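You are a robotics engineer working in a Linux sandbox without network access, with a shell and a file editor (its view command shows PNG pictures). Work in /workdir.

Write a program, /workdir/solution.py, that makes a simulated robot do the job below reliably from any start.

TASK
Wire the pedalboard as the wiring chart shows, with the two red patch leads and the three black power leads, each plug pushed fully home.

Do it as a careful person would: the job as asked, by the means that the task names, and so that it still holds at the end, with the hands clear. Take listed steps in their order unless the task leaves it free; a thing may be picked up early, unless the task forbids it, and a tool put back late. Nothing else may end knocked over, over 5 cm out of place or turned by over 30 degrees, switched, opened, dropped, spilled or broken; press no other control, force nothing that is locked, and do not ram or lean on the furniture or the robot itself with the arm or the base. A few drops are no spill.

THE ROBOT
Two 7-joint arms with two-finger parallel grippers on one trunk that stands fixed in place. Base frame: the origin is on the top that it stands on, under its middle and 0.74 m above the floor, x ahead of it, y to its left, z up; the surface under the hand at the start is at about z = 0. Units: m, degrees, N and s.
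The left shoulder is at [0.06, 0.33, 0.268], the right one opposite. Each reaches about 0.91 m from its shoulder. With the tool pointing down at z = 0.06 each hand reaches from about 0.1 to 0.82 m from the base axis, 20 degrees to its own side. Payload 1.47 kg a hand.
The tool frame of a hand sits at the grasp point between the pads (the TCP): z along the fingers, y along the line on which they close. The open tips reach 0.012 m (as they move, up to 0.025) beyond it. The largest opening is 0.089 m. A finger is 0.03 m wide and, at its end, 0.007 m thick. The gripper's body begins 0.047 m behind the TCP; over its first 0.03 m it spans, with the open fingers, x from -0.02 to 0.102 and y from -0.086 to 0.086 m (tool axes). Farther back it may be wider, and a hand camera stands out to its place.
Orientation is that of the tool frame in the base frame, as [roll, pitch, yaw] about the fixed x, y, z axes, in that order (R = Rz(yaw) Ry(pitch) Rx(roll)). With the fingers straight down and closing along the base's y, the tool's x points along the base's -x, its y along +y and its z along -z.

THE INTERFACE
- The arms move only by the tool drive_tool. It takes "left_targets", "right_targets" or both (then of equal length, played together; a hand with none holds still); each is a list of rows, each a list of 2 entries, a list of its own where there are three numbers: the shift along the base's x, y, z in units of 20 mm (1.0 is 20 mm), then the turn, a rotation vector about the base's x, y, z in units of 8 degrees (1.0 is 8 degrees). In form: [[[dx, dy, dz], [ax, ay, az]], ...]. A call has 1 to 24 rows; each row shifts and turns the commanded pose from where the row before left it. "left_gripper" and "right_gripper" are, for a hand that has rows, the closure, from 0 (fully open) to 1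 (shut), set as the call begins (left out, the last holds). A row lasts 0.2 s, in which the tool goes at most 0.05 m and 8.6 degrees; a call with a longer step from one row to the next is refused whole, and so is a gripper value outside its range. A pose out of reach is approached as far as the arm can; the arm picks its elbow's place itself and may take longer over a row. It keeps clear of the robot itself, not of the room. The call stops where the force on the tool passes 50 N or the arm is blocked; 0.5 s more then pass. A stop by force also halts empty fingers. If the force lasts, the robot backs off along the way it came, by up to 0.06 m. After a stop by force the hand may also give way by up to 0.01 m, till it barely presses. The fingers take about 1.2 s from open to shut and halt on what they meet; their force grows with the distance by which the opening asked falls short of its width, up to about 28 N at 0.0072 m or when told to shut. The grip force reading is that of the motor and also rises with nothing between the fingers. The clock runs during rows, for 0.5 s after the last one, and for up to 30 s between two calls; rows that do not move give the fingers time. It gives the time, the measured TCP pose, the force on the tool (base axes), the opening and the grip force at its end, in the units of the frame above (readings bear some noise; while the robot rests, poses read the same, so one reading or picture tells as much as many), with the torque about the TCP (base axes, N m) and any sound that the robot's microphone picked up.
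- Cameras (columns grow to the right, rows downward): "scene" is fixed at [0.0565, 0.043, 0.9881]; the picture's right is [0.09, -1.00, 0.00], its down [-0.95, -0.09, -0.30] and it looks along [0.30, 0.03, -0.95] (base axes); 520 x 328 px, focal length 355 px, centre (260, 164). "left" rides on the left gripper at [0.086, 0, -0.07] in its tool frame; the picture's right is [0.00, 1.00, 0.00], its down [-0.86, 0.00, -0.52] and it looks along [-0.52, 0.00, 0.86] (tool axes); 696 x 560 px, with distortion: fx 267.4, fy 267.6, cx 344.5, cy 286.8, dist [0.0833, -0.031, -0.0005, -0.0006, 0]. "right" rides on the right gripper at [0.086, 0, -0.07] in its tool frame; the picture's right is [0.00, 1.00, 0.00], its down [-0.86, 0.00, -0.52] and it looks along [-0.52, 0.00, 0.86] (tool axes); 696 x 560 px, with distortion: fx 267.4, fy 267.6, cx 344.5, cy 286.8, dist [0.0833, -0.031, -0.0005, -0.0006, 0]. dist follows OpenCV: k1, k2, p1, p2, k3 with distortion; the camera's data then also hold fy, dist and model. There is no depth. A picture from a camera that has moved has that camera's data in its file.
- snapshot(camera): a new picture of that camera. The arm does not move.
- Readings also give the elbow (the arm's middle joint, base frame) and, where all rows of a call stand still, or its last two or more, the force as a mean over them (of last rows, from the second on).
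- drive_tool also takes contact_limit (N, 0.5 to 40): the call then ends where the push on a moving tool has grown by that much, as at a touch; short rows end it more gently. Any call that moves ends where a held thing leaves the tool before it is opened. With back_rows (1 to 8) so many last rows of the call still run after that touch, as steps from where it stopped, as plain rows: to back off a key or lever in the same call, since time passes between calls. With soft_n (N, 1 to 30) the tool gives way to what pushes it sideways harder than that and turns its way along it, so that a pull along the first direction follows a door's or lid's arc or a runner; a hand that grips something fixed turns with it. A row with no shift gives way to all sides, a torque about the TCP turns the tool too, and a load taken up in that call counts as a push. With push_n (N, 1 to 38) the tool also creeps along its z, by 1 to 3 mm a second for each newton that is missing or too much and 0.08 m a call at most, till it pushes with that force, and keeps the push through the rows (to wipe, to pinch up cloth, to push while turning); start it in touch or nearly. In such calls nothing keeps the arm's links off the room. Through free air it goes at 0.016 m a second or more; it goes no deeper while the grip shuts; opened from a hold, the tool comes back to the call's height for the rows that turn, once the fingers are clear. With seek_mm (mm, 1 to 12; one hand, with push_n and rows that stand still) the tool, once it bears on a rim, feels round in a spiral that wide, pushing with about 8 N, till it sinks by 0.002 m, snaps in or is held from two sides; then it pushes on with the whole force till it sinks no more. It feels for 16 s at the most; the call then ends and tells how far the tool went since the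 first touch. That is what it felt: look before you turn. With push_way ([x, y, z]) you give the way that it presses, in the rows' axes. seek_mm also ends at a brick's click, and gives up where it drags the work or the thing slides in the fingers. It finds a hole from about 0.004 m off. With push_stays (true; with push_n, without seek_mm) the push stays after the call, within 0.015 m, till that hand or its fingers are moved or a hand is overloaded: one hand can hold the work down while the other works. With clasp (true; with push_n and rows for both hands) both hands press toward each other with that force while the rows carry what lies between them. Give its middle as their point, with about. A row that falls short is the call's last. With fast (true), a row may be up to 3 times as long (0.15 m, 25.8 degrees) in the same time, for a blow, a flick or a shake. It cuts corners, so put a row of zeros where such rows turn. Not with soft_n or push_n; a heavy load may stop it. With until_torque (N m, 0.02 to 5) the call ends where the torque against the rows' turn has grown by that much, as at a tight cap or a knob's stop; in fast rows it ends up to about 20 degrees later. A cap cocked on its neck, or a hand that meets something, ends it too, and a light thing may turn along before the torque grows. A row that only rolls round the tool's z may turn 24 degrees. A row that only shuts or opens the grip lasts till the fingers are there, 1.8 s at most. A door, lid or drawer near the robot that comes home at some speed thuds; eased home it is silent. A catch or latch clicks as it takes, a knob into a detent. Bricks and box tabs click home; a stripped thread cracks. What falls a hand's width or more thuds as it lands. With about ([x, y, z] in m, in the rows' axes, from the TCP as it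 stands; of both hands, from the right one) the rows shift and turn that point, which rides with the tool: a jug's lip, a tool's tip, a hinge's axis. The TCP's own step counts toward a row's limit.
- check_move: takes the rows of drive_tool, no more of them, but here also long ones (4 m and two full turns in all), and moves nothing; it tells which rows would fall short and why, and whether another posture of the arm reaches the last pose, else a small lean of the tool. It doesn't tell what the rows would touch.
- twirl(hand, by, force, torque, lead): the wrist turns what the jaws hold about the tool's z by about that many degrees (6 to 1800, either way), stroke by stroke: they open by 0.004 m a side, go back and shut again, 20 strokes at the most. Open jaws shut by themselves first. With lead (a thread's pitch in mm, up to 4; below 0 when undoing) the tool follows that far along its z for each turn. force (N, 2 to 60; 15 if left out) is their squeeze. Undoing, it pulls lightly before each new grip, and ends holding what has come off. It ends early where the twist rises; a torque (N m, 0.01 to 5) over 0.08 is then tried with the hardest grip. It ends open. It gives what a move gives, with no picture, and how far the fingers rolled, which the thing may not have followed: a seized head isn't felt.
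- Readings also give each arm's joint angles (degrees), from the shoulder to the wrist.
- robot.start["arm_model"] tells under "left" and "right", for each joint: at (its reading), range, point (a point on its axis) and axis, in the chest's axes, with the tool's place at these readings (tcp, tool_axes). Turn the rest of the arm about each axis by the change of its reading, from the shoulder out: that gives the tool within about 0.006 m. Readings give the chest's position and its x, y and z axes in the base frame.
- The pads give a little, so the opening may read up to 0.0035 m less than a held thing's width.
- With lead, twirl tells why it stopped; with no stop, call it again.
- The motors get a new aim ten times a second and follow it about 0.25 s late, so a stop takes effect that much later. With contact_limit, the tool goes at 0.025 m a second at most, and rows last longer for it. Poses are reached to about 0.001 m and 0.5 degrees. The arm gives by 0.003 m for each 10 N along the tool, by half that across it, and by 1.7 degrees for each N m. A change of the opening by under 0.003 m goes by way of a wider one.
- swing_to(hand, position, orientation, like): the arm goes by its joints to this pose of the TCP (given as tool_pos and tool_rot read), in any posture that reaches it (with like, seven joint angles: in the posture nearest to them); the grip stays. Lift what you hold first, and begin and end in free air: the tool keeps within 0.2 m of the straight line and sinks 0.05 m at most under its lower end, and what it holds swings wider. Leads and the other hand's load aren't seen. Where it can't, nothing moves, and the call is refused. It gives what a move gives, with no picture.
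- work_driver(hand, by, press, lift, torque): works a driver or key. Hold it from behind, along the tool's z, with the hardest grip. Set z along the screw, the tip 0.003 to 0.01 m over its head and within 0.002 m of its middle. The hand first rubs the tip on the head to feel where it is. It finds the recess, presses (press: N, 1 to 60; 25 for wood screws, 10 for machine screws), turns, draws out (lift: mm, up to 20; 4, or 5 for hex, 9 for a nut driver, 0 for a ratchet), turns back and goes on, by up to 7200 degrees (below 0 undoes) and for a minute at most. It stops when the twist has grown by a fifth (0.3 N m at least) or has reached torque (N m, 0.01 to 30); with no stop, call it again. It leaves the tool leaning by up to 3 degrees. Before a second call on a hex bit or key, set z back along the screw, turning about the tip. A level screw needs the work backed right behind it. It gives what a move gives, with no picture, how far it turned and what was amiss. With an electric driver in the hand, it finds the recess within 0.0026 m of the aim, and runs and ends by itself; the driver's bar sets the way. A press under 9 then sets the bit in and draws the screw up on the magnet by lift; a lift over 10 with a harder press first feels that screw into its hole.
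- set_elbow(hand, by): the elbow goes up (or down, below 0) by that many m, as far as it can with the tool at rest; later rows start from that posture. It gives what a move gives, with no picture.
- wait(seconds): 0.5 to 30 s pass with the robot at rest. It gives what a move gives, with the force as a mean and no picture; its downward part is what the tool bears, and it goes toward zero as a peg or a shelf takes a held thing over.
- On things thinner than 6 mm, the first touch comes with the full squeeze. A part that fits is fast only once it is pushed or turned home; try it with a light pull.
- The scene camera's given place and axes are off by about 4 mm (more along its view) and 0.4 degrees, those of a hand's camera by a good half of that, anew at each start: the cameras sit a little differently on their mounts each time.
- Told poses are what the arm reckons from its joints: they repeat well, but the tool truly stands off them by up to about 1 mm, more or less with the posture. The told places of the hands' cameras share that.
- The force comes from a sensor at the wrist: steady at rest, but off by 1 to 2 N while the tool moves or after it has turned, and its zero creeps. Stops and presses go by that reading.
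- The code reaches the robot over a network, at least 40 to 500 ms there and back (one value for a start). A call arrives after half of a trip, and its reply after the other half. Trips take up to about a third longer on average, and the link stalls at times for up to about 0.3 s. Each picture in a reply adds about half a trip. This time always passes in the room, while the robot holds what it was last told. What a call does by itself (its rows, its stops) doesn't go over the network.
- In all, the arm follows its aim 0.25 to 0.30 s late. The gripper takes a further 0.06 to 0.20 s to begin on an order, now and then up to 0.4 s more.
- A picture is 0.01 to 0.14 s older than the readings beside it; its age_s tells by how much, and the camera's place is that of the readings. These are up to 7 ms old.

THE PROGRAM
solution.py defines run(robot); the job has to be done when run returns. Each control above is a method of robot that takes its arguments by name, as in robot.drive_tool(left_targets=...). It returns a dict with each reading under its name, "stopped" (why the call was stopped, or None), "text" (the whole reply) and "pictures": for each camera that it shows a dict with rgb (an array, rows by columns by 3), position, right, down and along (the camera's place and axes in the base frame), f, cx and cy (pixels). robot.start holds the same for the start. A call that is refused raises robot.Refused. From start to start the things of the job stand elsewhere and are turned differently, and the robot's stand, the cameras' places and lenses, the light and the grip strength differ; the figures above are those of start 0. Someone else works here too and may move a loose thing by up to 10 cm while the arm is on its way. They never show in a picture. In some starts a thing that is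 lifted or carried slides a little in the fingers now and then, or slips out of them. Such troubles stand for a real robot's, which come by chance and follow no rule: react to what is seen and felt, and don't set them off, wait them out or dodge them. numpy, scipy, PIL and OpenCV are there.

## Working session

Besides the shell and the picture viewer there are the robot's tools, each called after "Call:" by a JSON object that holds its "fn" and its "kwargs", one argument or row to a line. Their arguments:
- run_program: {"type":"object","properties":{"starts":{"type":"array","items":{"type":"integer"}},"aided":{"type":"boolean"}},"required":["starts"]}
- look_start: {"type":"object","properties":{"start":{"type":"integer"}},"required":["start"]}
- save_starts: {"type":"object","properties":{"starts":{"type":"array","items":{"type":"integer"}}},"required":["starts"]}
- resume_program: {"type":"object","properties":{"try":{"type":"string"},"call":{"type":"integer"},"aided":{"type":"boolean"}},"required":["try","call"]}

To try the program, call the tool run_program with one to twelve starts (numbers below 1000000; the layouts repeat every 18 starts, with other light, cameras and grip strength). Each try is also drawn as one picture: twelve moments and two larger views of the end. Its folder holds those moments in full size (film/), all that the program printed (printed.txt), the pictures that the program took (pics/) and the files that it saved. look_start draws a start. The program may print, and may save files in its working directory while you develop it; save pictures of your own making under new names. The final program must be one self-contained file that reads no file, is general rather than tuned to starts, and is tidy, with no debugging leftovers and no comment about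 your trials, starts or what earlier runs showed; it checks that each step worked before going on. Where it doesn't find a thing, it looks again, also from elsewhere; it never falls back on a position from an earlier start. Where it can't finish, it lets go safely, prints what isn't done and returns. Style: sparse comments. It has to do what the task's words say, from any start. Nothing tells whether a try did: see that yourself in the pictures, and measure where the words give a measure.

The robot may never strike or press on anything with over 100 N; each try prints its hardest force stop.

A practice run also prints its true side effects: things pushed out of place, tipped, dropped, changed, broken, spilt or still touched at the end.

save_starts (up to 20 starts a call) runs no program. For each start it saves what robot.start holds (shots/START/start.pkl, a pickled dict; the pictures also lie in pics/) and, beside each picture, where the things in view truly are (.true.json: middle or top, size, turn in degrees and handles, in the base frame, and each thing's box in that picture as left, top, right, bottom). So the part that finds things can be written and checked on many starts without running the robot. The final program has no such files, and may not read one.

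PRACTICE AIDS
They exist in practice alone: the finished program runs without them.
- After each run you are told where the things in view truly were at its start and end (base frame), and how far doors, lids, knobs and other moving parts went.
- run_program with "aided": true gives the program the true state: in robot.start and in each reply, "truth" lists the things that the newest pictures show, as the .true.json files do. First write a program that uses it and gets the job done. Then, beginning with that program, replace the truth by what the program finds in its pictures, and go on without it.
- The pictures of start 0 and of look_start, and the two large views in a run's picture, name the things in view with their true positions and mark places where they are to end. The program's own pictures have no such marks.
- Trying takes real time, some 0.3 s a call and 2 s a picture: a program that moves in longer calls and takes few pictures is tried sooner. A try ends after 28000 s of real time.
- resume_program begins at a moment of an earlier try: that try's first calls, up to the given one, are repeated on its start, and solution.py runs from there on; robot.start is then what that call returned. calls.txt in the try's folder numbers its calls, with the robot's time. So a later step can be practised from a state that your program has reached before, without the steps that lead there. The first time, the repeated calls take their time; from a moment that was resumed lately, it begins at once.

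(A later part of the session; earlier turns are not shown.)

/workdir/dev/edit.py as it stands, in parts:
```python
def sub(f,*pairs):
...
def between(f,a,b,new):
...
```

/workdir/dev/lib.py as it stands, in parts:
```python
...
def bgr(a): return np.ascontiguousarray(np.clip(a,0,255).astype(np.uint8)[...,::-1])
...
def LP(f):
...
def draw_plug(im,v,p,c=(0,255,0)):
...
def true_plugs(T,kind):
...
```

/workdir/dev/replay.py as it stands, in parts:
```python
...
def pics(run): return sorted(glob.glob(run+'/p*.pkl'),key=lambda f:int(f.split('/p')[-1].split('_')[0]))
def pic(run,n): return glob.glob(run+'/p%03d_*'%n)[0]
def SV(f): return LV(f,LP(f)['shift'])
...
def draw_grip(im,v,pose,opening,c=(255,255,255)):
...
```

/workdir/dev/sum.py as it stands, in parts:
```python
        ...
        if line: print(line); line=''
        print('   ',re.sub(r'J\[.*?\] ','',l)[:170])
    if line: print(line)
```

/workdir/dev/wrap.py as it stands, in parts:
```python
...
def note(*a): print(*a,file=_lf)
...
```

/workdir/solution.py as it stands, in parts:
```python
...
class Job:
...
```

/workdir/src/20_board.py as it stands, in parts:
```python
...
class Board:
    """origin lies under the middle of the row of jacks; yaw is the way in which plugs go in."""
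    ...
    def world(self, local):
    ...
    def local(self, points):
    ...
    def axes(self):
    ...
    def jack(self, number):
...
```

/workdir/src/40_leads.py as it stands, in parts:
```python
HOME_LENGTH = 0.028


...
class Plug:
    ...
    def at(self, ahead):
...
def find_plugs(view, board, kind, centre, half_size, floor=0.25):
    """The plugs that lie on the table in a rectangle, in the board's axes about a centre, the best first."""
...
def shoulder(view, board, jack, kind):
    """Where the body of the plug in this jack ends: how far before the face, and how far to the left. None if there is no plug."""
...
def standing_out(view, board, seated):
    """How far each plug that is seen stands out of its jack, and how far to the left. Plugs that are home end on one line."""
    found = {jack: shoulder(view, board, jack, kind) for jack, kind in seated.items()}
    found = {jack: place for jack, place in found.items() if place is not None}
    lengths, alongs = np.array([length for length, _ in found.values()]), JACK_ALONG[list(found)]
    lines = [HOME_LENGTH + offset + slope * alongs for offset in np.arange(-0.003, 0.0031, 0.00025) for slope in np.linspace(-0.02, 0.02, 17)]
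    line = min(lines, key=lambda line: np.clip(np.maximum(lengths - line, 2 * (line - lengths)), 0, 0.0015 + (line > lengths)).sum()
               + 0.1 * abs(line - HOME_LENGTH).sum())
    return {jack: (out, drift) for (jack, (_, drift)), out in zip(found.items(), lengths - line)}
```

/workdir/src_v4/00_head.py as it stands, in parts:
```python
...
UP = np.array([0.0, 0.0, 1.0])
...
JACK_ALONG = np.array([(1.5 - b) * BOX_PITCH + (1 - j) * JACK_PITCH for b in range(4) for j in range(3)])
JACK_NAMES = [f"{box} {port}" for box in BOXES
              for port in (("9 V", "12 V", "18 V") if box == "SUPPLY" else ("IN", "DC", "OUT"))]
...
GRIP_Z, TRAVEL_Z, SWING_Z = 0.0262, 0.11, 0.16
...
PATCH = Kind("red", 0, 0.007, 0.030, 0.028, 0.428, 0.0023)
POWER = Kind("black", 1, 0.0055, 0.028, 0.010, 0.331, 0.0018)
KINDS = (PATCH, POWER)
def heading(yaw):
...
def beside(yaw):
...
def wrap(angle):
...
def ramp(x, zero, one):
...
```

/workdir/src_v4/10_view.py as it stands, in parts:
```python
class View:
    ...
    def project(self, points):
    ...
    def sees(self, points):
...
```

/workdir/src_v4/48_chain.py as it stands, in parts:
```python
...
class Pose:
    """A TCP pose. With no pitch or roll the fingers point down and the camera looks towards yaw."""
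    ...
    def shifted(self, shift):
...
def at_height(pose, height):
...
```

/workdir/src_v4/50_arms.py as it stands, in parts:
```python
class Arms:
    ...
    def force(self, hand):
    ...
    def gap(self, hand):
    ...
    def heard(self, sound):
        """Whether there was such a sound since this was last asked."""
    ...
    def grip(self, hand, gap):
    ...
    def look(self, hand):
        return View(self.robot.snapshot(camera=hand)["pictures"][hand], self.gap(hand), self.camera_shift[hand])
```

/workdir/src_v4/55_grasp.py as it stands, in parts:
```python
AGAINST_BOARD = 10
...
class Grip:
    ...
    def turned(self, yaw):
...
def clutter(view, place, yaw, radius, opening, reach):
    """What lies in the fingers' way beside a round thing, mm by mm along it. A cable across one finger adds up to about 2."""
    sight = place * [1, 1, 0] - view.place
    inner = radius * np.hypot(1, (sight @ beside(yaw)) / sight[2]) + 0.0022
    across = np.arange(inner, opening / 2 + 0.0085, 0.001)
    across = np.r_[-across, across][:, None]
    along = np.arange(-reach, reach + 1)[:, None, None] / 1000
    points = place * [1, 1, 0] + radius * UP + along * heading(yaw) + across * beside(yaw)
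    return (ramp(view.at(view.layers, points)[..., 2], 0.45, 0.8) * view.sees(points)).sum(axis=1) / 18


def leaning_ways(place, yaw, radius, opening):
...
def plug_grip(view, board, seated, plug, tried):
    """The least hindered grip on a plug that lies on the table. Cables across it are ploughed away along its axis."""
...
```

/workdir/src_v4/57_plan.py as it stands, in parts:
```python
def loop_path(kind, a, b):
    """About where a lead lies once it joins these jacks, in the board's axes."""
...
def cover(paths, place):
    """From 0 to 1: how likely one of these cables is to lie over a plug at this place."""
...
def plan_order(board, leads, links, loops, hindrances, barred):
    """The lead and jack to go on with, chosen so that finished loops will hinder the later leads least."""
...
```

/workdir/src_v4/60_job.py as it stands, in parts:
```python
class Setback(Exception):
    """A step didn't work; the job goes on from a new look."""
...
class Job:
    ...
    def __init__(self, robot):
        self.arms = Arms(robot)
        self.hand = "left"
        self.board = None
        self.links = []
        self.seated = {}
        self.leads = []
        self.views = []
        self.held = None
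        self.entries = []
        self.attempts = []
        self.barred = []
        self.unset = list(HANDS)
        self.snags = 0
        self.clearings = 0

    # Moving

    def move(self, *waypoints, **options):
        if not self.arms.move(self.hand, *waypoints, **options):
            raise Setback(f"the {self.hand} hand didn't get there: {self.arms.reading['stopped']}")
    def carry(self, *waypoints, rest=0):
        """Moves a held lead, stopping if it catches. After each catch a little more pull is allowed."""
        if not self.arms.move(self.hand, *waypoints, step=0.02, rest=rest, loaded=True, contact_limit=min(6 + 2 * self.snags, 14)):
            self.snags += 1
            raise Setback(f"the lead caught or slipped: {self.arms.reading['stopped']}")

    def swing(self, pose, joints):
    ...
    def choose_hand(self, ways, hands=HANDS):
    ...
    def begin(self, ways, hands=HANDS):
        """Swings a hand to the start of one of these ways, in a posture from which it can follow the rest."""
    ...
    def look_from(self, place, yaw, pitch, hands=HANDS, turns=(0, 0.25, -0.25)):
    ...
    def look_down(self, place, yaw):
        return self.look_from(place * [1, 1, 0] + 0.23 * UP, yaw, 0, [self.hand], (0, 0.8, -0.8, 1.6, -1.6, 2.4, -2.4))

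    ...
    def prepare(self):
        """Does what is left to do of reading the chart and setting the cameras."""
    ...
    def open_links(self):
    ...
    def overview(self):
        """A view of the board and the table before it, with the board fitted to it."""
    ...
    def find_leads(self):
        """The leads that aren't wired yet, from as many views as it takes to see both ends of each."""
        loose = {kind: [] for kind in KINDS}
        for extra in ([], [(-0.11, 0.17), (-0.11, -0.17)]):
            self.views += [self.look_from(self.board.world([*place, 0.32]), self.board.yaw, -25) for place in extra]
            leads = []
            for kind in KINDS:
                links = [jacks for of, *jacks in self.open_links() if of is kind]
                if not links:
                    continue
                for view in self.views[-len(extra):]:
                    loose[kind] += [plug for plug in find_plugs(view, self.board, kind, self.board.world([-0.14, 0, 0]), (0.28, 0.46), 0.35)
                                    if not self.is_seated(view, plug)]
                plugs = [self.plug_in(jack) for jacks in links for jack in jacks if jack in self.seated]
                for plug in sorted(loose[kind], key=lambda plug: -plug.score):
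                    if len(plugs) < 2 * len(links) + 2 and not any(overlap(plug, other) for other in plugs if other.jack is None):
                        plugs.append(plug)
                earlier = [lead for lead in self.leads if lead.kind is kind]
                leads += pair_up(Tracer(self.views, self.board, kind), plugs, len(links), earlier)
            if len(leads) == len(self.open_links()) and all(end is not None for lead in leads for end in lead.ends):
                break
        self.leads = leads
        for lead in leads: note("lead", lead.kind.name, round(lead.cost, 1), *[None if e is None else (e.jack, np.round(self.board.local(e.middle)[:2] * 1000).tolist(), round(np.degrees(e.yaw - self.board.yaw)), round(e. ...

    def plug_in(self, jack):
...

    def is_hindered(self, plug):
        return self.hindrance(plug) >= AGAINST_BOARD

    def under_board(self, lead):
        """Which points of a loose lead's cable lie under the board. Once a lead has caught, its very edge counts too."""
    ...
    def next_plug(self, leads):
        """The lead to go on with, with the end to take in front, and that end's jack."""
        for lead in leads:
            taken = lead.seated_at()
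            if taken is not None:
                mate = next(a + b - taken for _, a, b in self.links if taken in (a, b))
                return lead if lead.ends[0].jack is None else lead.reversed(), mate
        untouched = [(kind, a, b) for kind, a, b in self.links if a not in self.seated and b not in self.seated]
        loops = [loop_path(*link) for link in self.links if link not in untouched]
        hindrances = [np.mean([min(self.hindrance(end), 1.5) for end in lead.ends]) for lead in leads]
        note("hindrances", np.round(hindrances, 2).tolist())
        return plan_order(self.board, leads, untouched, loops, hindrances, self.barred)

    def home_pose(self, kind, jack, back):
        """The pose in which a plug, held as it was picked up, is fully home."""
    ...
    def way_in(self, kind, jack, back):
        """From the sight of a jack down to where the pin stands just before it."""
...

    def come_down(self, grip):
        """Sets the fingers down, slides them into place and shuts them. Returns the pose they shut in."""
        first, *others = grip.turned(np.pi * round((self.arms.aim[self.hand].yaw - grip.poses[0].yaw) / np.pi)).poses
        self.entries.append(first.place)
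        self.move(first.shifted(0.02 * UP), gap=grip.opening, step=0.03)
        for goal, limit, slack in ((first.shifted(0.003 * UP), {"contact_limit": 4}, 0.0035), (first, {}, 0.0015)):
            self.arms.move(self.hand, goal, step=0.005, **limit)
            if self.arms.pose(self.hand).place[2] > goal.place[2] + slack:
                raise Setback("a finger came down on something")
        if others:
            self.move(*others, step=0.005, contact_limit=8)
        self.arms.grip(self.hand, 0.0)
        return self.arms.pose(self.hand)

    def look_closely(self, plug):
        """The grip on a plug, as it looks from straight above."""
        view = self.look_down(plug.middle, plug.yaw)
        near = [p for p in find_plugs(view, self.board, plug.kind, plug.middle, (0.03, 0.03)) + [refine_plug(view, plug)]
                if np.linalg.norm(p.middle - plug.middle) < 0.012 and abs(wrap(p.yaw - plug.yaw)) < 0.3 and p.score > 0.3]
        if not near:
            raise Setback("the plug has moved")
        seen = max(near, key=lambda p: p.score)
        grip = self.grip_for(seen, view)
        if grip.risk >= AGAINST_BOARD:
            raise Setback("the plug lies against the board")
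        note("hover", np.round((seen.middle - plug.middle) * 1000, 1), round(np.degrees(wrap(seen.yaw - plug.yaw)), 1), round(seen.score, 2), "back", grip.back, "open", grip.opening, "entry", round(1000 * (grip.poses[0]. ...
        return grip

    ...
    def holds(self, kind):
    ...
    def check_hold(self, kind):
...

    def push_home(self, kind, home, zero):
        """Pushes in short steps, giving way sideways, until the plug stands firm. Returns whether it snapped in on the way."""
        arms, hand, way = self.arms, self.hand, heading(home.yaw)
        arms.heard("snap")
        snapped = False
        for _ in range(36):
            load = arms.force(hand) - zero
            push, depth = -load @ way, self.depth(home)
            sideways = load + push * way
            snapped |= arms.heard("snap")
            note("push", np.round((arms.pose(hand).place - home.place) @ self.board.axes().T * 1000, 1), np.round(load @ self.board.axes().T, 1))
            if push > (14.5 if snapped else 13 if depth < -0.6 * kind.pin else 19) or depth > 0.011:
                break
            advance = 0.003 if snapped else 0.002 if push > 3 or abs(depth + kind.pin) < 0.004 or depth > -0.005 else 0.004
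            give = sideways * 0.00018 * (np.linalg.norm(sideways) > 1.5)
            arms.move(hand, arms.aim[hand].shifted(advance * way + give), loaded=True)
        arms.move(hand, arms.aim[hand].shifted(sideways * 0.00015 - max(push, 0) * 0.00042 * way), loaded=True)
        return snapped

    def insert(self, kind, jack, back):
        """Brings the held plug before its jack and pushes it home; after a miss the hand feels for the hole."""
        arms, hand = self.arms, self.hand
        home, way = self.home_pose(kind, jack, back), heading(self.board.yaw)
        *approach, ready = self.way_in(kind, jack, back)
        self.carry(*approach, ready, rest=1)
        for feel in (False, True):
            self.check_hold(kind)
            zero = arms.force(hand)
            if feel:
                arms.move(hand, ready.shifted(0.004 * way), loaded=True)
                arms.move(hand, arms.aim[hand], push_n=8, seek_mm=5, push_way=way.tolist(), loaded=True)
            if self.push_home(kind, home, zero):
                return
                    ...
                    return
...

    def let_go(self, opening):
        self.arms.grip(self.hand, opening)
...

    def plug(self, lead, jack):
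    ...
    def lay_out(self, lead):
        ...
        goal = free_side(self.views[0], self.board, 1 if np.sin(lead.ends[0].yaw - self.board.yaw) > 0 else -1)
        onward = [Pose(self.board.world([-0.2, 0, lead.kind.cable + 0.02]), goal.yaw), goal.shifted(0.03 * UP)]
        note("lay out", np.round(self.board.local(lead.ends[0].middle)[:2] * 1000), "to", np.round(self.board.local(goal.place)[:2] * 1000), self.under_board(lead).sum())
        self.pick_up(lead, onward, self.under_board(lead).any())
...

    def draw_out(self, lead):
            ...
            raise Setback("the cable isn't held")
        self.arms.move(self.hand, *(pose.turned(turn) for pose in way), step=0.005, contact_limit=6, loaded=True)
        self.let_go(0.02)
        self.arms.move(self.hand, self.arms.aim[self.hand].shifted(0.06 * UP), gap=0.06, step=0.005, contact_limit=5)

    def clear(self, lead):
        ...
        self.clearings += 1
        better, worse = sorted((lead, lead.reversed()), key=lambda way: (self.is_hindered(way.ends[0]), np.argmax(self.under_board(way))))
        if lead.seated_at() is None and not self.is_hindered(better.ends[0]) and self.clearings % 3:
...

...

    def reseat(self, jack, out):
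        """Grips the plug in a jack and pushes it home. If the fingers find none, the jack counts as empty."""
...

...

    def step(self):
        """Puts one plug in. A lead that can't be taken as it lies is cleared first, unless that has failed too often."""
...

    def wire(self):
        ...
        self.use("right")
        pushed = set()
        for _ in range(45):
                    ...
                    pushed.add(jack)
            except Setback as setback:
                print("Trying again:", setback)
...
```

View /workdir/v/a.png

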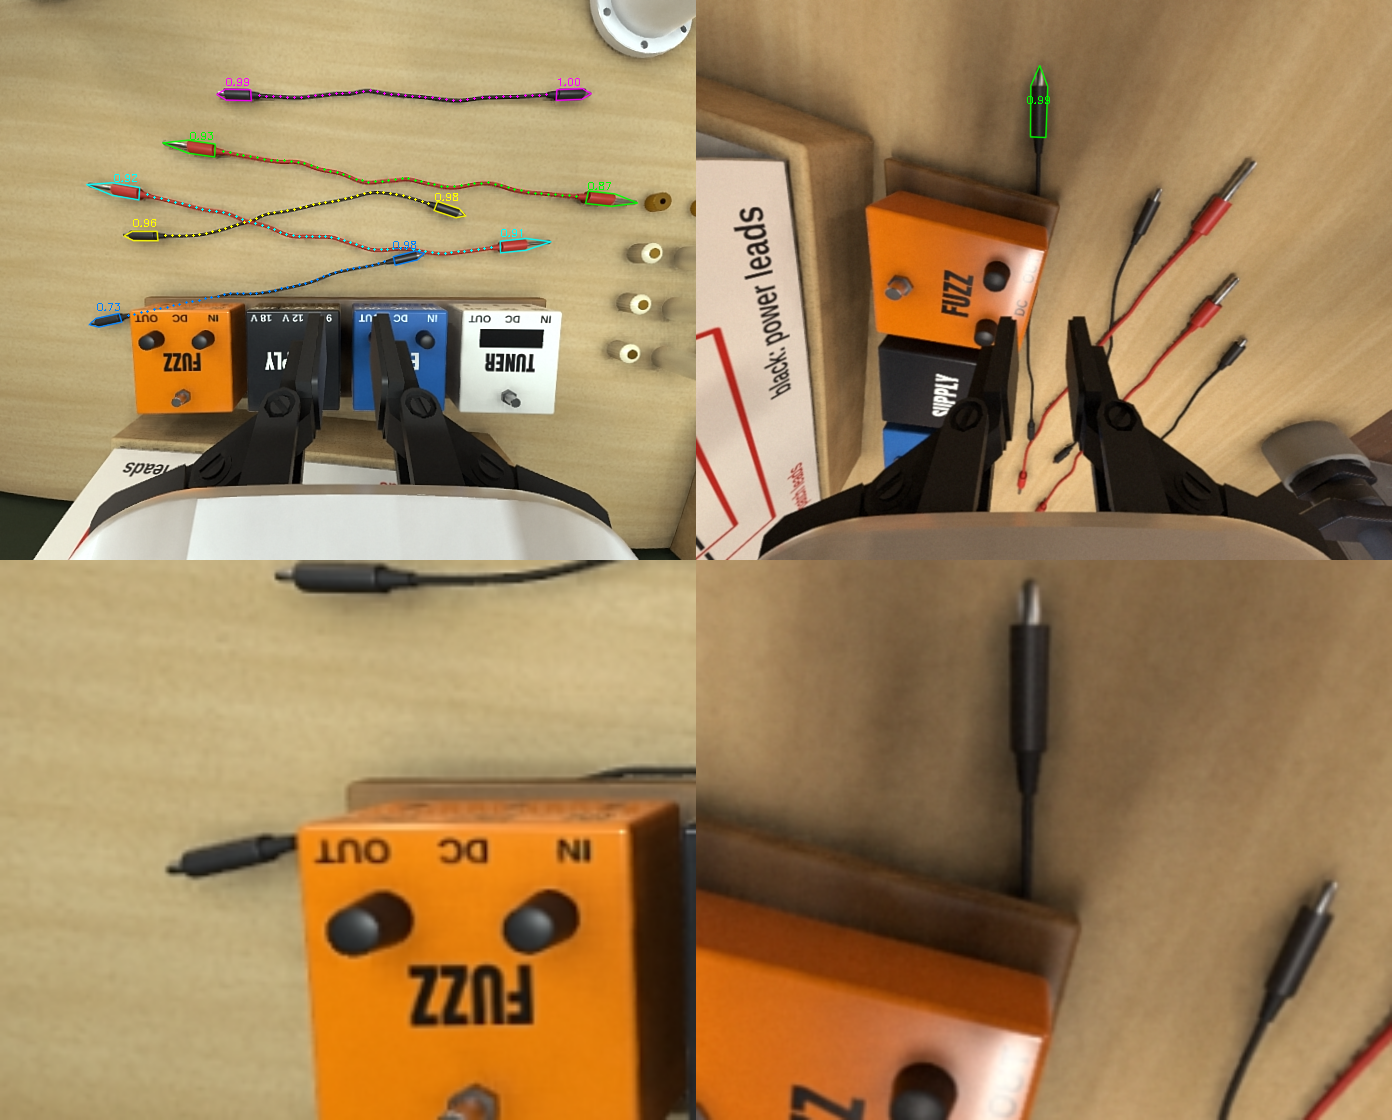

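```bash
cd /workdir && ls runs/020_start55/*closely* | tr '\n' ' '; cat > /tmp/a.py <<'E'
exec(open('/workdir/dev/replay.py').read())
run='runs/020_start55'
ims=[]
for f in [f for f in pics(run) if 'closely' in f]:
    n=int(f.split('/p')[-1].split('_')[0])
    if not (305<n<352 or 372<n<442 or 559<n<570): continue
    v=SV(f); B=Board(*v.p['board']); kind=PATCH if n<500 else POWER
    seated={j:PATCH if k=='red' else POWER for j,k in v.p['seated'].items()}
    p=find_plugs(v,B,kind,v.place,(0.03,0.03))[0]
    g=plug_grip(v,B,seated,p,[])
    im=bgr(v.rgb); draw_plug(im,v,p); draw_grip(im,v,g.poses[0],g.opening); 
    u=v.project(p.middle).astype(int); c=cv2.resize(im[max(u[1]-110,0):max(u[1]-110,0)+220,u[0]-110:u[0]+110],(440,440)); cv2.putText(c,'%d k%.2f'%(n,g.risk),(5,15),0,0.5,(255,255,255)); ims.append(c)
while len(ims)%3: ims.append(0*ims[0])
cv2.imwrite('v/a.png',np.vstack([np.hstack(ims[k:k+3]) for k in range(0,len(ims),3)]))
E
python /tmp/a.py
```

```text
runs/020_start55/p033_look_closely.pkl runs/020_start55/p059_look_closely.pkl runs/020_start55/p089_look_closely.pkl runs/020_start55/p119_look_closely.pkl runs/020_start55/p150_look_closely.pkl runs/020_start55/p180_look_closely.pkl runs/020_start55/p216_look_closely.pkl runs/020_start55/p252_look_closely.pkl runs/020_start55/p282_look_closely.pkl runs/020_start55/p312_look_closely.pkl runs/020_start55/p323_look_closely.pkl runs/020_start55/p335_look_closely.pkl runs/020_start55/p347_look_closely.pkl runs/020_start55/p359_look_closely.pkl runs/020_start55/p377_look_closely.pkl runs/020_start55/p391_look_closely.pkl runs/020_start55/p426_look_closely.pkl runs/020_start55/p437_look_closely.pkl runs/020_start55/p450_look_closely.pkl runs/020_start55/p467_look_closely.pkl runs/020_start55/p504_look_closely.pkl runs/020_start55/p561_look_closely.pkl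 runs/020_start55/p573_look_closely.pkl runs/020_start55/p585_look_closely.pkl runs/020_start55/p704_look_closely.pkl 
```

View /workdir/v/a.png

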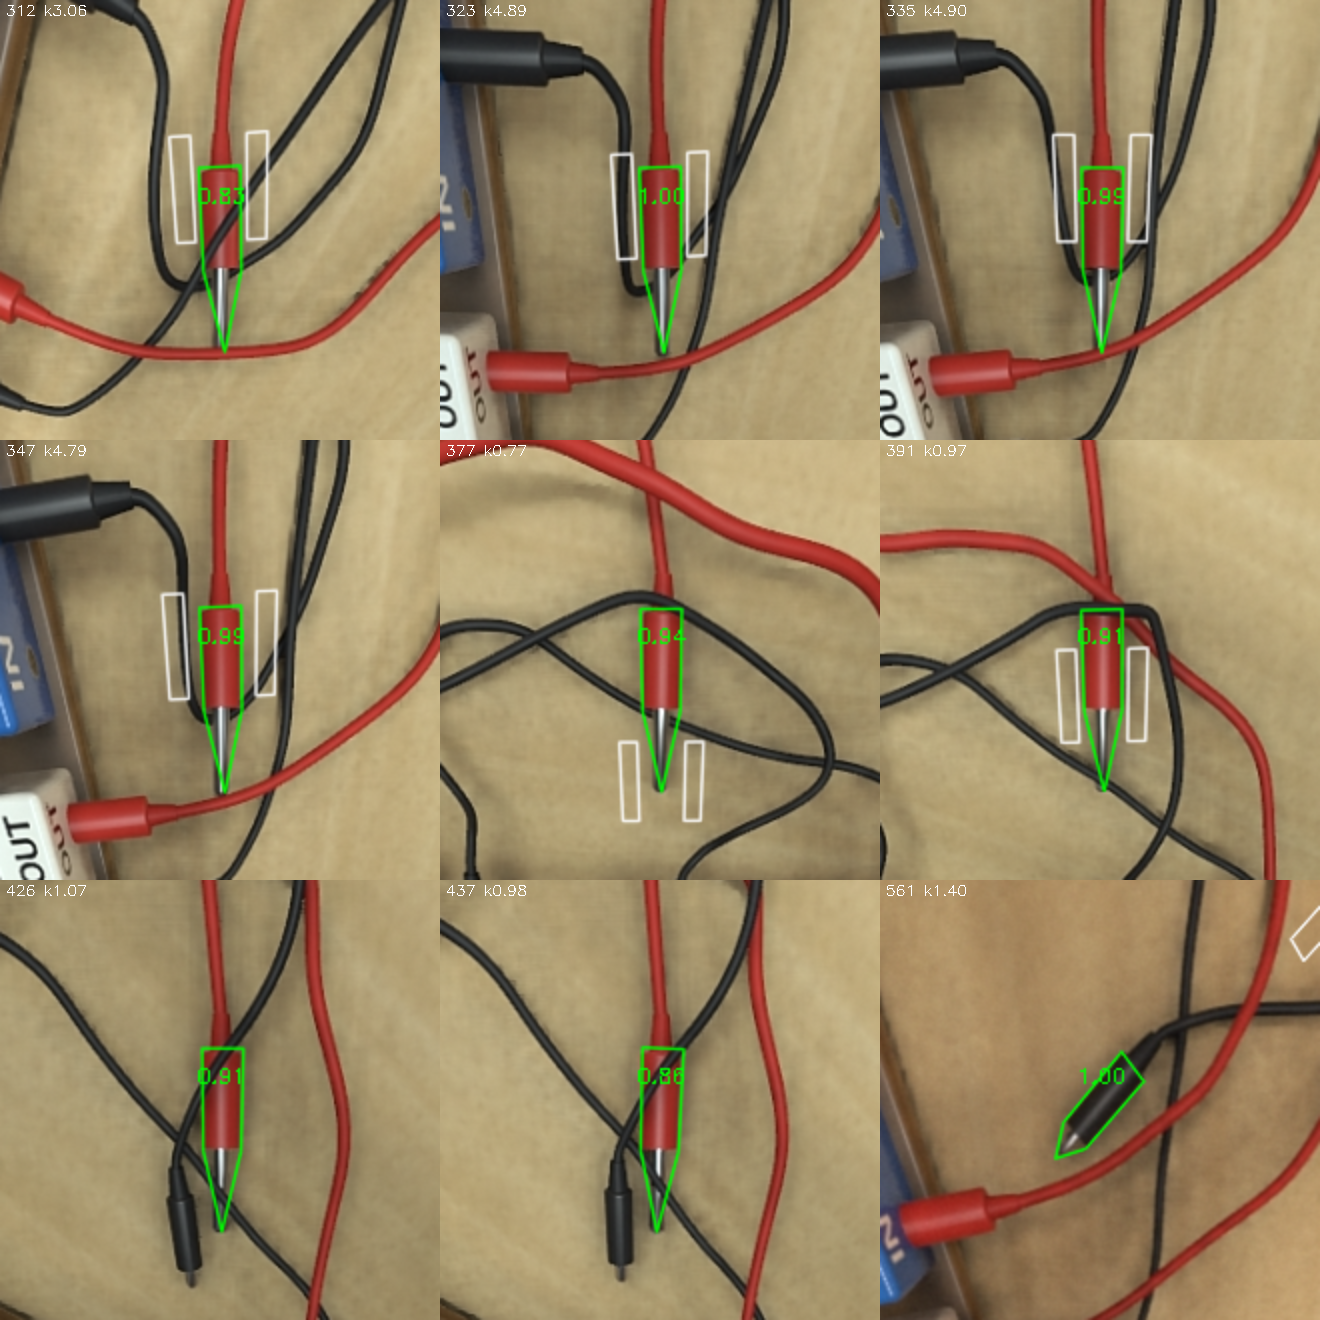

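```bash
cd /workdir && cat > /tmp/a.py <<'E'
import glob,re
rows=[]
for r in sorted(glob.glob('runs/0[012]*_start*')):
    try: L=open(r+'/log.txt').read().splitlines()
    except: continue
    for i,l in enumerate(L):
        m=re.match(r'hover .* entry (\S+) roll (\S+) risk (\S+)',l)
        if not m: continue
        out='?'
        for k in L[i+1:]:
            if k.startswith('SETBACK'): out=k[8:34]; break
            if 'heard: snap' in k or 'overview' in k: out='ok'; break
        rows.append((float(m[3]),int(m[1]),int(m[2]),r[5:],out))
rows.sort()
print(len(rows),'low',sum(r[0]<0.3 for r in rows),[r for r in rows if r[0]<0.3 and r[4]!='ok'])
for r in rows:
    if r[0]>=0.3: print(*r)
E
python /tmp/a.py
```

```text
144 low 114 [(0.0, 0, 0, '008_start21', "the jack ECHO IN wasn't se"), (0.0, 0, 0, '008_start21', "the jack ECHO IN wasn't se"), (0.0, 0, 0, '008_start21', "the jack ECHO IN wasn't se"), (0.0, 0, 0, '008_start21', "the jack ECHO IN wasn't se"), (0.0, 0, 0, '008_start21', "the jack ECHO IN wasn't se"), (0.0, 0, 0, '008_start21', "the jack ECHO IN wasn't se"), (0.0, 0, 0, '008_start21', "the jack FUZZ OUT wasn't s"), (0.0, 0, 0, '008_start21', "the jack FUZZ OUT wasn't s"), (0.0, 0, 0, '008_start21', "the jack FUZZ OUT wasn't s"), (0.0, 0, 0, '008_start21', "the jack FUZZ OUT wasn't s"), (0.0, 0, 0, '008_start21', "the left hand didn't get t"), (0.0, 0, 0, '008_start21', "the left hand didn't get t"), (0.0, 0, 0, '008_start21', "the left hand didn't get t"), (0.0, 0, 0, '008_start30', "the plug isn't held"), (0.0, 0, 0, '012_start37', "the right hand didn't get "), (0.0, 0, 0, '017_start37', '?'), (0.0, 0, 0, '018_start37', '?'), (0.0, 0, 0, '020_start60', "the plug didn't go into SU"), (0.05, 10, 0, '008_start21', "the left hand didn't get t"), (0.05, 10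, 0, '008_start21', "the left hand didn't get t"), (0.05, 10, 0, '008_start21', "the left hand didn't get t"), (0.1, 20, 0, '008_start21', "the jack ECHO IN wasn't se"), (0.1, 20, 0, '008_start21', "the left hand didn't get t"), (0.12, -5, 0, '008_start21', "the jack ECHO IN wasn't se"), (0.17, 0, 8, '008_start30', "the plug didn't go into SU")]
0.31 0 15 008_start30 the plug isn't held
0.31 0 15 009_start30 ok
0.36 -20 0 020_start55 ok
0.37 20 0 012_start51 ok
0.39 25 0 009_start30 ok
0.41 50 0 020_start55 ok
0.45 30 0 012_start47 the left hand didn't get t
0.51 30 0 020_start60 the plug isn't held
0.52 30 0 012_start47 the left hand didn't get t
0.52 40 0 012_start47 the left hand didn't get t
0.53 25 0 012_start51 ok
0.57 -25 0 012_start51 the jack TUNER DC wasn't s
0.66 0 15 008_start30 the plug isn't held
0.74 50 0 020_start60 the lead caught or slipped
0.78 -55 0 012_start51 a finger came down on some
0.78 45 0 020_start55 the plug isn't held
0.8 30 0 012_start51 ok
0.95 -45 0 009_start30 ok
0.96 -75 0 012_start51 a finger came down on some
0.96 -65 0 012_start51 a finger came down on some
0.96 15 0 020_start55 the lead caught or slipped
1.03 -80 0 020_start55 a finger came down on some
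1.07 -70 0 020_start55 a finger came down on some
1.4 -80 0 020_start55 a finger came down on some
1.45 -90 0 020_start55 a finger came down on some
1.5 -100 0 020_start55 a finger came down on some
1.6 -100 -6 020_start55 a finger came down on some
3.18 0 0 020_start55 a finger came down on some
4.9 0 -6 020_start55 a finger came down on some
5.03 5 0 020_start55 a finger came down on some
```

```bash
cd /workdir && cat > /tmp/a.py <<'E'
exec(open('/workdir/dev/replay.py').read())
import re
ims=[]
for run in ('runs/012_start51','runs/020_start55'):
    Ls=open(run+'/log.txt').read().splitlines()
    for i,l in enumerate(Ls):
        m=re.match(r'hover .* open (\S+) entry (\S+) roll (\S+) risk (\S+)',l)
        if not m or int(m[2])>-50: continue
        n=int(re.search(r'\[(\d+)\] snapshot',[k for k in Ls[:i] if 'snapshot' in k][-1])[1])
        cd=[]
        for k in Ls[i+1:]:
            if k.startswith('SETBACK'): break
            if 'come_down' in k or 'pick_up ' in k or 'grasp' in k: cd.append(k)
        print(run,n,*[re.sub(r'J\[.*?\] ','',c)[:130] for c in cd[-2:]],sep='\n')
        g=re.search(r' [lr] (\[.*?\]) (\[.*?\])',cd[-1]); pos=np.array(eval(g[1]))/1000; rot=eval(g[2])
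        pose=Pose(pos,np.radians(rot[2]+180))
        v=SV(pic(run,n)); im=bgr(v.rgb); draw_grip(im,v,at_height(pose,GRIP_Z),float(m[1])); draw_grip(im,v,at_height(pose,GRIP_Z+0.03),float(m[1]),(0,255,255))
        u=v.project(pos*[1,1,0]).astype(int); im=cv2.copyMakeBorder(im,110,110,110,110,0); c=cv2.resize(im[u[1]:u[1]+220,u[0]:u[0]+220],(440,440)); cv2.putText(c,'%d e%s'%(n,m[2]),(5,15),0,0.5,(255,255,255)); ims.append(c)
while len(ims)%3: ims.append(0*ims[0])
cv2.imwrite('v/a.png',np.vstack([np.hstack(ims[k:k+3]) for k in range(0,len(ims),3)]))
E
python /tmp/a.py
```

```text
runs/012_start51
444
   [448] 710.7s come_down l [298.9, 72.1, 28.9] [179.9, -0.1, -169.2] F[-0.5, -0.3, 0.5] g21.6 
   [449] 711.6s come_down l [299.0, 71.5, 27.9] [-180.0, 0.0, -169.2] F[-0.1, 1.0, 4.7] g21.6 Traceback (most recent call last):
  File "/tmp/a.py", line 18, in <module>
    u=v.project(pos*[1,1,0]).astype(int); im=cv2.copyMakeBorder(im,110,110,110,110,0); c=cv2.resize(im[u[1]:u[1]+220,u[0]:u[0]+220],(440,440)); cv2.putText(c,'%d e%s'%(n,m[2]),(5,15),0,0.5,(255,255,255)); ims.append(c)
                                                                                         ~~~~~~~~~~^^^^^^^^^^^^^^^^^^^^^^^^^^^^^^^^^^^^^^^^^^^
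cv2.error: OpenCV(4.12.0) /io/opencv/modules/imgproc/src/resize.cpp:4208: error: (-215:Assertion failed) !ssize.empty() in function 'resize'
```

View /workdir/v/a.png

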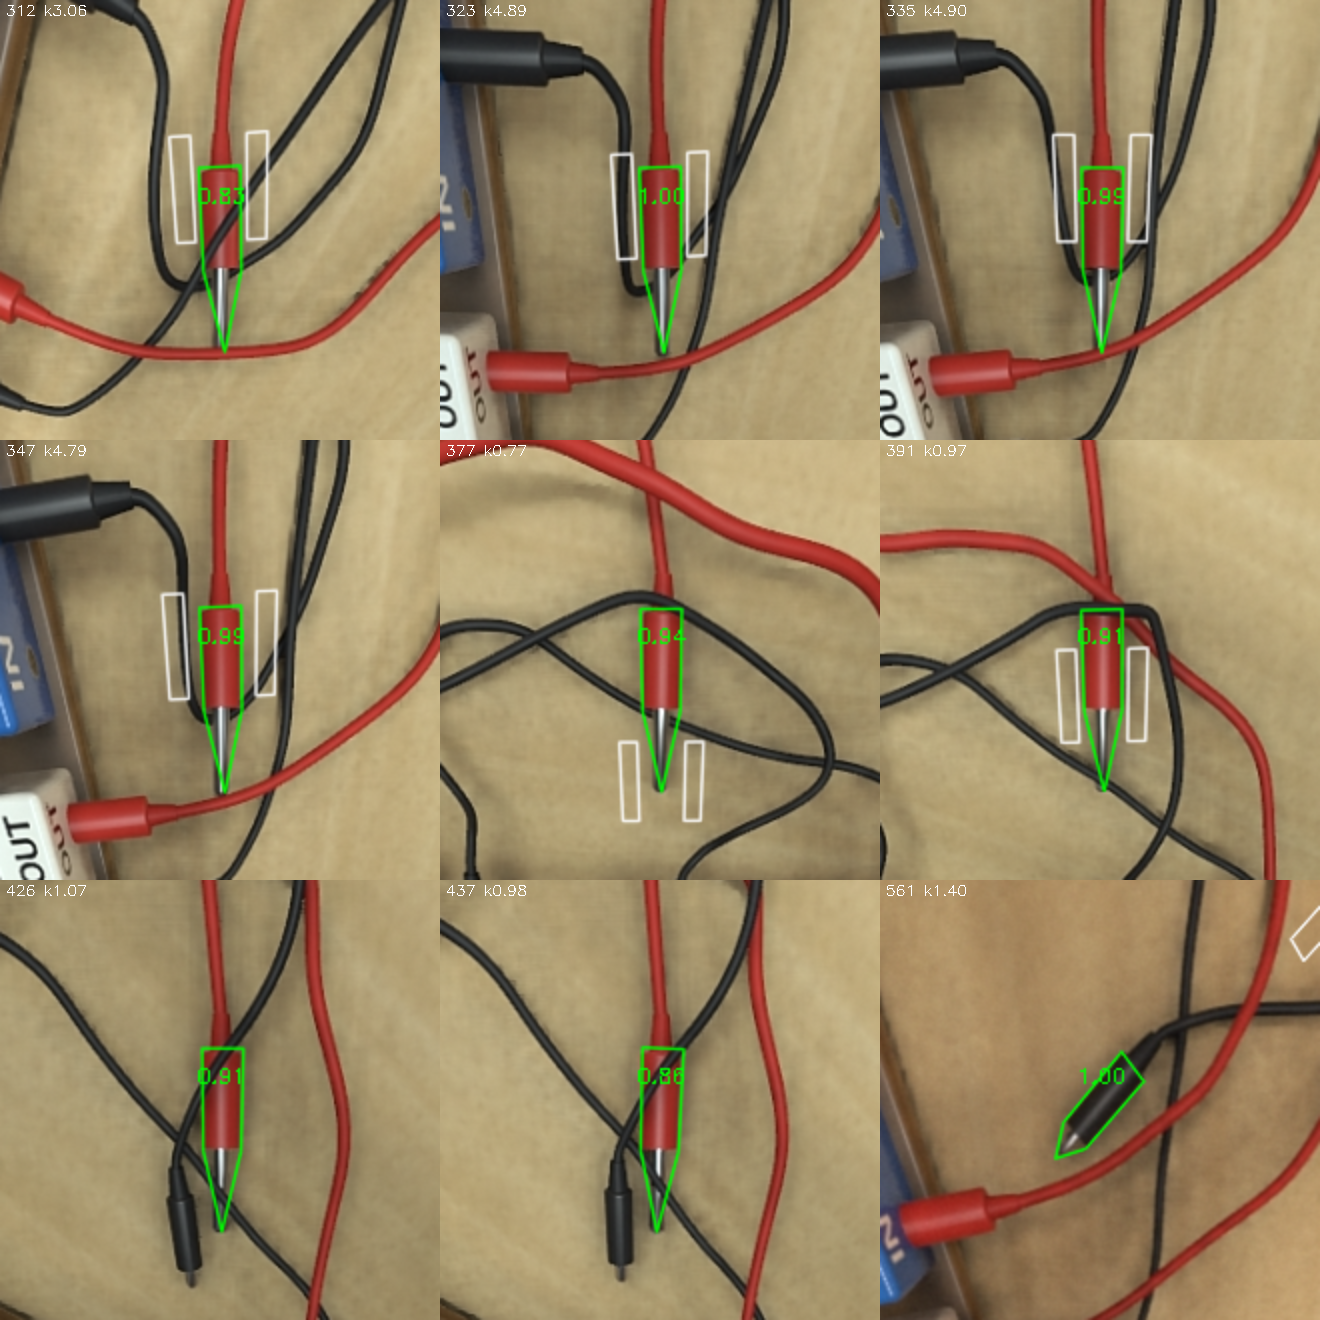

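```bash
cd /workdir && cat > /tmp/e.py <<'E'
exec(open('/workdir/dev/edit.py').read())
sub('src/40_leads.py',('for offset in np.arange(-0.003, 0.0031, 0.00025) for slope in np.linspace(-0.02, 0.02, 17)]','for offset in np.linspace(-0.004, 0.004, 33) for slope in np.linspace(-0.03, 0.03, 25)]'))
sub('src/55_grasp.py',('''    points = place * [1, 1, 0] + radius * UP + along * heading(yaw) + across * beside(yaw)
    return (ramp(view.at(view.layers, points)[..., 2], 0.45, 0.8) * view.sees(points)).sum(axis=1) / 18
''','''    points = place * [1, 1, 0] + radius * UP + along * heading(yaw) + across * beside(yaw)
    found = np.where(view.sees(points), ramp(view.at(view.layers, points)[..., 2], 0.45, 0.8), 0.1)
    return found.sum(axis=1) / 18
'''))
f='src/60_job.py'
sub(f,('0.23 * UP, yaw, 0, [self.hand]','0.23 * UP, yaw, -13, [self.hand]'),
('''        self.snags = 0
        self.clearings = 0

''','''        self.snags = 0
        self.clearings = 0
        self.corrected = []
        self.loose = {}
        self.tugged = False

'''),
('''            self.snags += 1
''','''            self.snags += 1
            self.tugged = True
'''),
('''        loose = {kind: [] for kind in KINDS}
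        for extra''','''        loose = {kind: [plug for plug in self.corrected if plug.kind is kind] for kind in KINDS}
        self.corrected = []
        for extra'''),
('''    def is_hindered(self, plug):
        return self.hindrance(plug) >= AGAINST_BOARD

''','''    def loops(self):
        return [loop_path(kind, a, b) for kind, a, b in self.links if a in self.seated or b in self.seated]

    def is_hindered(self, plug):
        """Whether a plug is hidden, against the board, or hard to grip for the wired leads that lie about it."""
        hindrance = self.hindrance(plug)
        return hindrance >= AGAINST_BOARD or (hindrance > 1.2 and cover(self.loops(), self.board.local(plug.middle)) > 0.3)

'''),
('''        loops = [loop_path(*link) for link in self.links if link not in untouched]
''',''),('plan_order(self.board, leads, untouched, loops, hindrances','plan_order(self.board, leads, untouched, self.loops(), hindrances'),
('''                if np.linalg.norm(p.middle - plug.middle) < 0.012 and abs(wrap(p.yaw - plug.yaw)) < 0.3 and p.score > 0.3]
        if not near:
            raise Setback("the plug has moved")
        seen = max(near, key=lambda p: p.score)
''','''                if np.linalg.norm(p.middle - plug.middle) < 0.012 and p.score > 0.3]
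        if not near:
            raise Setback("the plug has moved")
        seen = max(near, key=lambda p: p.score - 0.2 * (abs(wrap(p.yaw - plug.yaw)) > 0.3))
        if abs(wrap(seen.yaw - plug.yaw)) > 0.3:
            self.corrected = [seen]
            raise Setback("the plug points another way")
'''),
('''        onward = [Pose(self.board.world([-0.2, 0, lead.kind.cable + 0.02]), goal.yaw), goal.shifted(0.03 * UP)]
''','''        x, y, _ = self.board.world([-0.22, 0, 0])
        onward = [Pose(np.array([max(x, 0.21), np.clip(y, -0.08, 0.08), lead.kind.cable + 0.05]), goal.yaw), goal.shifted(0.03 * UP)]
'''),
('''        self.arms.move(self.hand, *(pose.turned(turn) for pose in way), step=0.005, contact_limit=6, loaded=True)
''','''        self.tugged = not self.arms.move(self.hand, *(pose.turned(turn) for pose in way), step=0.005, contact_limit=6, loaded=True)
'''),
('key=lambda way: (self.is_hindered(way.ends[0]), np.argmax(self.under_board(way))))','key=lambda way: (self.is_hindered(way.ends[0]), np.argmax(self.under_board(way)), self.hindrance(way.ends[0])))'),
)
between(f,'    def push_home','    def let_go','''    def push_home(self, kind, home, zero, most=19):
        """Pushes in short steps, giving way sideways, until the plug stands firm.

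        Returns whether it snapped in, and whether the pin was felt to slide in the jack."""
        arms, hand, way = self.arms, self.hand, heading(home.yaw)
        arms.heard("snap")
        snapped, rubbing = False, [np.inf]
        for _ in range(36):
            load = arms.force(hand) - zero
            push, depth = -load @ way, self.depth(home)
            sideways = load + push * way
            snapped |= arms.heard("snap")
            rubbing += [depth] * int(push > 1.5)
            note("push", np.round((arms.pose(hand).place - home.place) @ self.board.axes().T * 1000, 1), np.round(load @ self.board.axes().T, 1))
            if push > (14.5 if snapped else 13 if depth < -0.6 * kind.pin else most) or depth > 0.011:
                break
            advance = 0.003 if snapped else 0.002 if push > 3 or abs(depth + kind.pin) < 0.004 or depth > -0.005 else 0.004
            give = sideways * 0.00018 * (np.linalg.norm(sideways) > 1.5)
            arms.move(hand, arms.aim[hand].shifted(advance * way + give), loaded=True)
        arms.move(hand, arms.aim[hand].shifted(sideways * 0.00015 - max(push, 0) * 0.00042 * way), loaded=True)
        return snapped, depth > max(min(rubbing) + 0.002, -0.6 * kind.pin)

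    def insert(self, kind, jack, back):
        """Brings the held plug before its jack and pushes it home; after a miss the hand feels for the hole."""
        arms, hand = self.arms, self.hand
        home, way = self.home_pose(kind, jack, back), heading(self.board.yaw)
        *approach, ready = self.way_in(kind, jack, back)
        self.carry(*approach, ready, rest=1)
        for feel in (False, True):
            self.check_hold(kind)
            zero = arms.force(hand)
            if feel:
                arms.move(hand, ready.shifted(0.004 * way), loaded=True)
                arms.move(hand, arms.aim[hand], push_n=8, seek_mm=5, push_way=way.tolist(), loaded=True)
            snapped, entered = (True, True) if feel and arms.heard("snap") else (False, False)
            snapped, entered = self.push_home(kind, home, zero)
            if entered and not snapped:
                # The plug has slid or is cocked in the fingers: take it anew.
                arms.grip(hand, 2 * kind.radius + 0.006)
                arms.move(hand, arms.aim[hand].shifted(-0.005 * way), loaded=True)
                arms.grip(hand, 0.0)
                snapped = self.holds(kind) and self.push_home(kind, home, zero)[0]
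            if snapped:
                return
            slid = self.depth(home) > 0
            self.move(ready.shifted(-0.004 * way), ready, step=0.005, rest=1, loaded=True)
            if slid:
                break
        raise Setback(f"the plug didn't go into {JACK_NAMES[jack]}")

''')
sub(f,('''            snapped, entered = (True, True) if feel and arms.heard("snap") else (False, False)
''',''),('''        arms.heard("snap")
        snapped, rubbing''','''        snapped, rubbing'''),
('''        self.carry(*approach, ready, rest=1)
''','''        self.carry(*approach, ready, rest=1)
        arms.heard("snap")
'''))
between(f,'    def reseat','    def step','''    def reseat(self, jack):
        """Grips the plug in a jack and pushes it home. If the fingers find none, the jack counts as empty."""
        kind = self.seated[jack]
        home = self.home_pose(kind, jack, 0.021)
        self.choose_hand([[at_height(home, SWING_Z), home.shifted(-kind.pin * heading(home.yaw)), home]])
        view = self.look_down(self.plug_in(jack).at(-HOME_LENGTH), self.board.yaw)
        length, drift = shoulder(view, self.board, jack, kind) or (HOME_LENGTH + 0.003, 0.0)
        note("reseat", jack, round(1000 * (length - HOME_LENGTH), 1), round(1000 * drift, 1))
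        home = home.shifted(drift * beside(home.yaw))
        start = home.shifted(min(HOME_LENGTH - length, 0) * heading(home.yaw))
        self.begin([[at_height(start, SWING_Z), start, home]], [self.hand])
        self.move(start.shifted(0.025 * UP), gap=2 * kind.radius + 0.01)
        self.move(start, step=0.004, rest=1, contact_limit=5)
        zero = self.arms.force(self.hand)
        self.arms.grip(self.hand, 0.0)
        if self.arms.gap(self.hand) < 0.006:
            del self.seated[jack]
        else:
            self.push_home(kind, home, zero, 14.5)
        self.let_go(2 * kind.radius + 0.01)

    def loose_plugs(self):
        """Looks down on the row from close by. Returns the jacks whose plugs don't seem home, with how far they stand out."""
        outs = {}
        for side in (1, -1):
            view = self.look_from(self.board.world([-HOME_LENGTH, side * 0.1, 0.25]), self.board.yaw, -25, [self.hand])
            seen = standing_out(view, self.board, self.seated)
            note("stands", {j: round(float(o) * 1000, 1) for j, o in seen.items()})
            outs.update({jack: seen.get(jack, kind.pin) for jack, kind in self.seated.items() if side * JACK_ALONG[jack] > 0})
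        return {jack: out for jack, out in outs.items() if out > 0.0011}

''')
between(f,'        pushed = set()','            except Setback as setback','''        pushed = []
        for _ in range(50):
            try:
                self.prepare()
                self.views = [self.overview()]
                self.tugged |= self.arms.heard("pop")
                if self.open_links() and not (self.tugged and self.seated):
                    self.tugged, pushed = False, []
                    self.step()
                    continue
                self.loose = self.loose_plugs()
                due = [jack for jack, out in self.loose.items() if pushed.count(jack) < (3 if out > HOME_WITHIN else 1)]
                if due:
                    pushed.append(due[0])
                    self.reseat(due[0])
                elif self.open_links():
                    self.tugged = False
                else:
                    return
''')
s=open(f).read()
s+='''    for jack, out in job.loose.items():
        if out > HOME_WITHIN and jack in job.seated:
            print(f"Not done: the plug in {JACK_NAMES[jack]} doesn't look fully home")
'''
open(f,'w').write(s)
sub('src/40_leads.py',('HOME_LENGTH = 0.028\n','HOME_LENGTH, HOME_WITHIN = 0.028, 0.002\n'),
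('''    """How far each plug that is seen stands out of its jack, and how far to the left. Plugs that are home end on one line."""
    found = {jack: shoulder(view, board, jack, kind) for jack, kind in seated.items()}
    found = {jack: place for jack, place in found.items() if place is not None}
    lengths, alongs = np.array([length for length, _ in found.values()]), JACK_ALONG[list(found)]
''','''    """How far each plug that is seen stands out of its jack. Plugs that are home end on one line."""
    found = {jack: place[0] for jack, kind in seated.items() if (place := shoulder(view, board, jack, kind))}
    lengths, alongs = np.array(list(found.values())), JACK_ALONG[list(found)]
'''),
('return {jack: (out, drift) for (jack, (_, drift)), out in zip(found.items(), lengths - line)}','return dict(zip(found, lengths - line))'))
E
python /tmp/e.py && sh dev/build.sh && python --version && sed -n '/def step/,$p' src/60_job.py
```

```text
Python 3.13.15
    def step(self):
        """Puts one plug in. A lead that can't be taken as it lies is cleared first, unless that has failed too often."""
        self.find_leads()
        if not self.leads:
            raise Setback("no lead was found")
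        stuck = [lead for lead in self.leads if any(map(self.is_hindered, lead.ends)) or self.under_board(lead).any()]
        ready = [lead for lead in self.leads if lead not in stuck]
        if stuck and (not ready or (self.clearings < 4 and all(lead.seated_at() is None for lead in ready))):
            lead = stuck[self.clearings // 3 % len(stuck)]
            note("MOVE", lead.kind.name, None, [None if e is None else np.round(self.board.local(e.middle)[:2] * 1000).tolist() for e in lead.ends])
            return self.clear(lead)
        while True:
            lead, jack = self.next_plug(ready)
            note("MOVE", lead.kind.name, jack, np.round(self.board.local(lead.ends[0].middle)[:2] * 1000))
            if is_barred(lead.ends[0], jack, self.barred):
                return self.draw_out(lead)
            try:
                return self.plug(lead, jack)
            except OutOfReach:
                self.barred.append((lead.ends[0].middle, jack))

    def wire(self):
        for hand in HANDS:
            self.arms.grip(hand, self.LOOK_GAP)
        self.use("right")
        pushed = []
        for _ in range(50):
            try:
                self.prepare()
                self.views = [self.overview()]
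                self.tugged |= self.arms.heard("pop")
                if self.open_links() and not (self.tugged and self.seated):
                    self.tugged, pushed = False, []
                    self.step()
                    continue
                self.loose = self.loose_plugs()
                due = [jack for jack, out in self.loose.items() if pushed.count(jack) < (3 if out > HOME_WITHIN else 1)]
                if due:
                    pushed.append(due[0])
                    self.reseat(due[0])
                elif self.open_links():
                    self.tugged = False
                else:
                    return
            except Setback as setback:
                print("Trying again:", setback)
                note("SETBACK", setback)
                self.recover()


def run(robot):
    job = Job(robot)
    try:
        job.wire()
    except robot.Refused as refusal:
        print("Stopped:", refusal)
        job.recover()
    job.park()
    if not job.links:
        print("Not done: the wiring chart wasn't read, so no lead is wired")
    for kind, a, b in job.open_links():
        print(f"Not done: the {kind.name} lead from {JACK_NAMES[a]} to {JACK_NAMES[b]}")
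    for jack, out in job.loose.items():
        if out > HOME_WITHIN and jack in job.seated:
            print(f"Not done: the plug in {JACK_NAMES[jack]} doesn't look fully home")
```

```bash
cd /workdir && cat > dev/sab.py <<'E'


_loose=Job.loose_plugs
def _sab(self):
    if not self.open_links() and not getattr(self,'_done',0):
        self._done=1
        import random
        rnd=random.Random(int(self.board.origin[0]*1e5))
        for kind,pull in ((POWER,rnd.choice([0.005,0.007,0.009])),(PATCH,rnd.choice([0.007,0.012,0.02]))):
            jack=rnd.choice([j for j,k in self.seated.items() if k is kind])
            home=self.home_pose(kind,jack,0.021)
            self.begin([[at_height(home,SWING_Z),home]])
            self.move(home.shifted(0.025*UP),gap=2*kind.radius+0.01); self.move(home,step=0.004,rest=1,contact_limit=5)
            z=self.arms.force(self.hand); self.arms.grip(self.hand,0.0); out=[]
            for k in range(round(pull/0.001)):
                self.arms.move(self.hand,self.arms.aim[self.hand].shifted(-0.001*heading(home.yaw)),loaded=True)
                out.append('%.1f:%.1f'%(1000*self.depth(home),(self.arms.force(self.hand)-z)@heading(home.yaw)))
            note('SABOTAGE',jack,*out)
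            self.let_go(2*kind.radius+0.01)
    return _loose(self)
Job.loose_plugs=_sab
E
cat > dev/depth.py <<'E'
exec(open('/workdir/dev/lib.py').read())
for r in sys.argv[1:]:
    fs=sorted(glob.glob(r+'/p*overview*'),key=lambda f:int(f.split('/p')[-1].split('_')[0])); p=LP(fs[-1]); T=p['truth']
    t=[t for t in T if t['name']=='pedalboard'][0]; yaw=np.radians(t['yaw']+90)
    BT=Board((np.array(t['centre'])-0.057*heading(yaw))*[1,1,0],yaw)
    out=[]
    for k in KINDS:
        for c in true_plugs(T,k):
            l=BT.local(c); j=int(np.argmin(abs(JACK_ALONG-l[1]))); out.append((j,k.name[0],(l[0]-(k.pin-k.body-k.relief)/2)*1000,l[2]*1000))
    print(r,' '.join('%d%s:%.1f%s'%(j,k,d,'' if abs(z-34)<2 else '(z%.0f)'%z) for j,k,d,z in sorted(out)))
E
cat src/*.py dev/sab.py dev/wrap.py > solution.py && python -m py_compile solution.py
```

```text
(no output)
```

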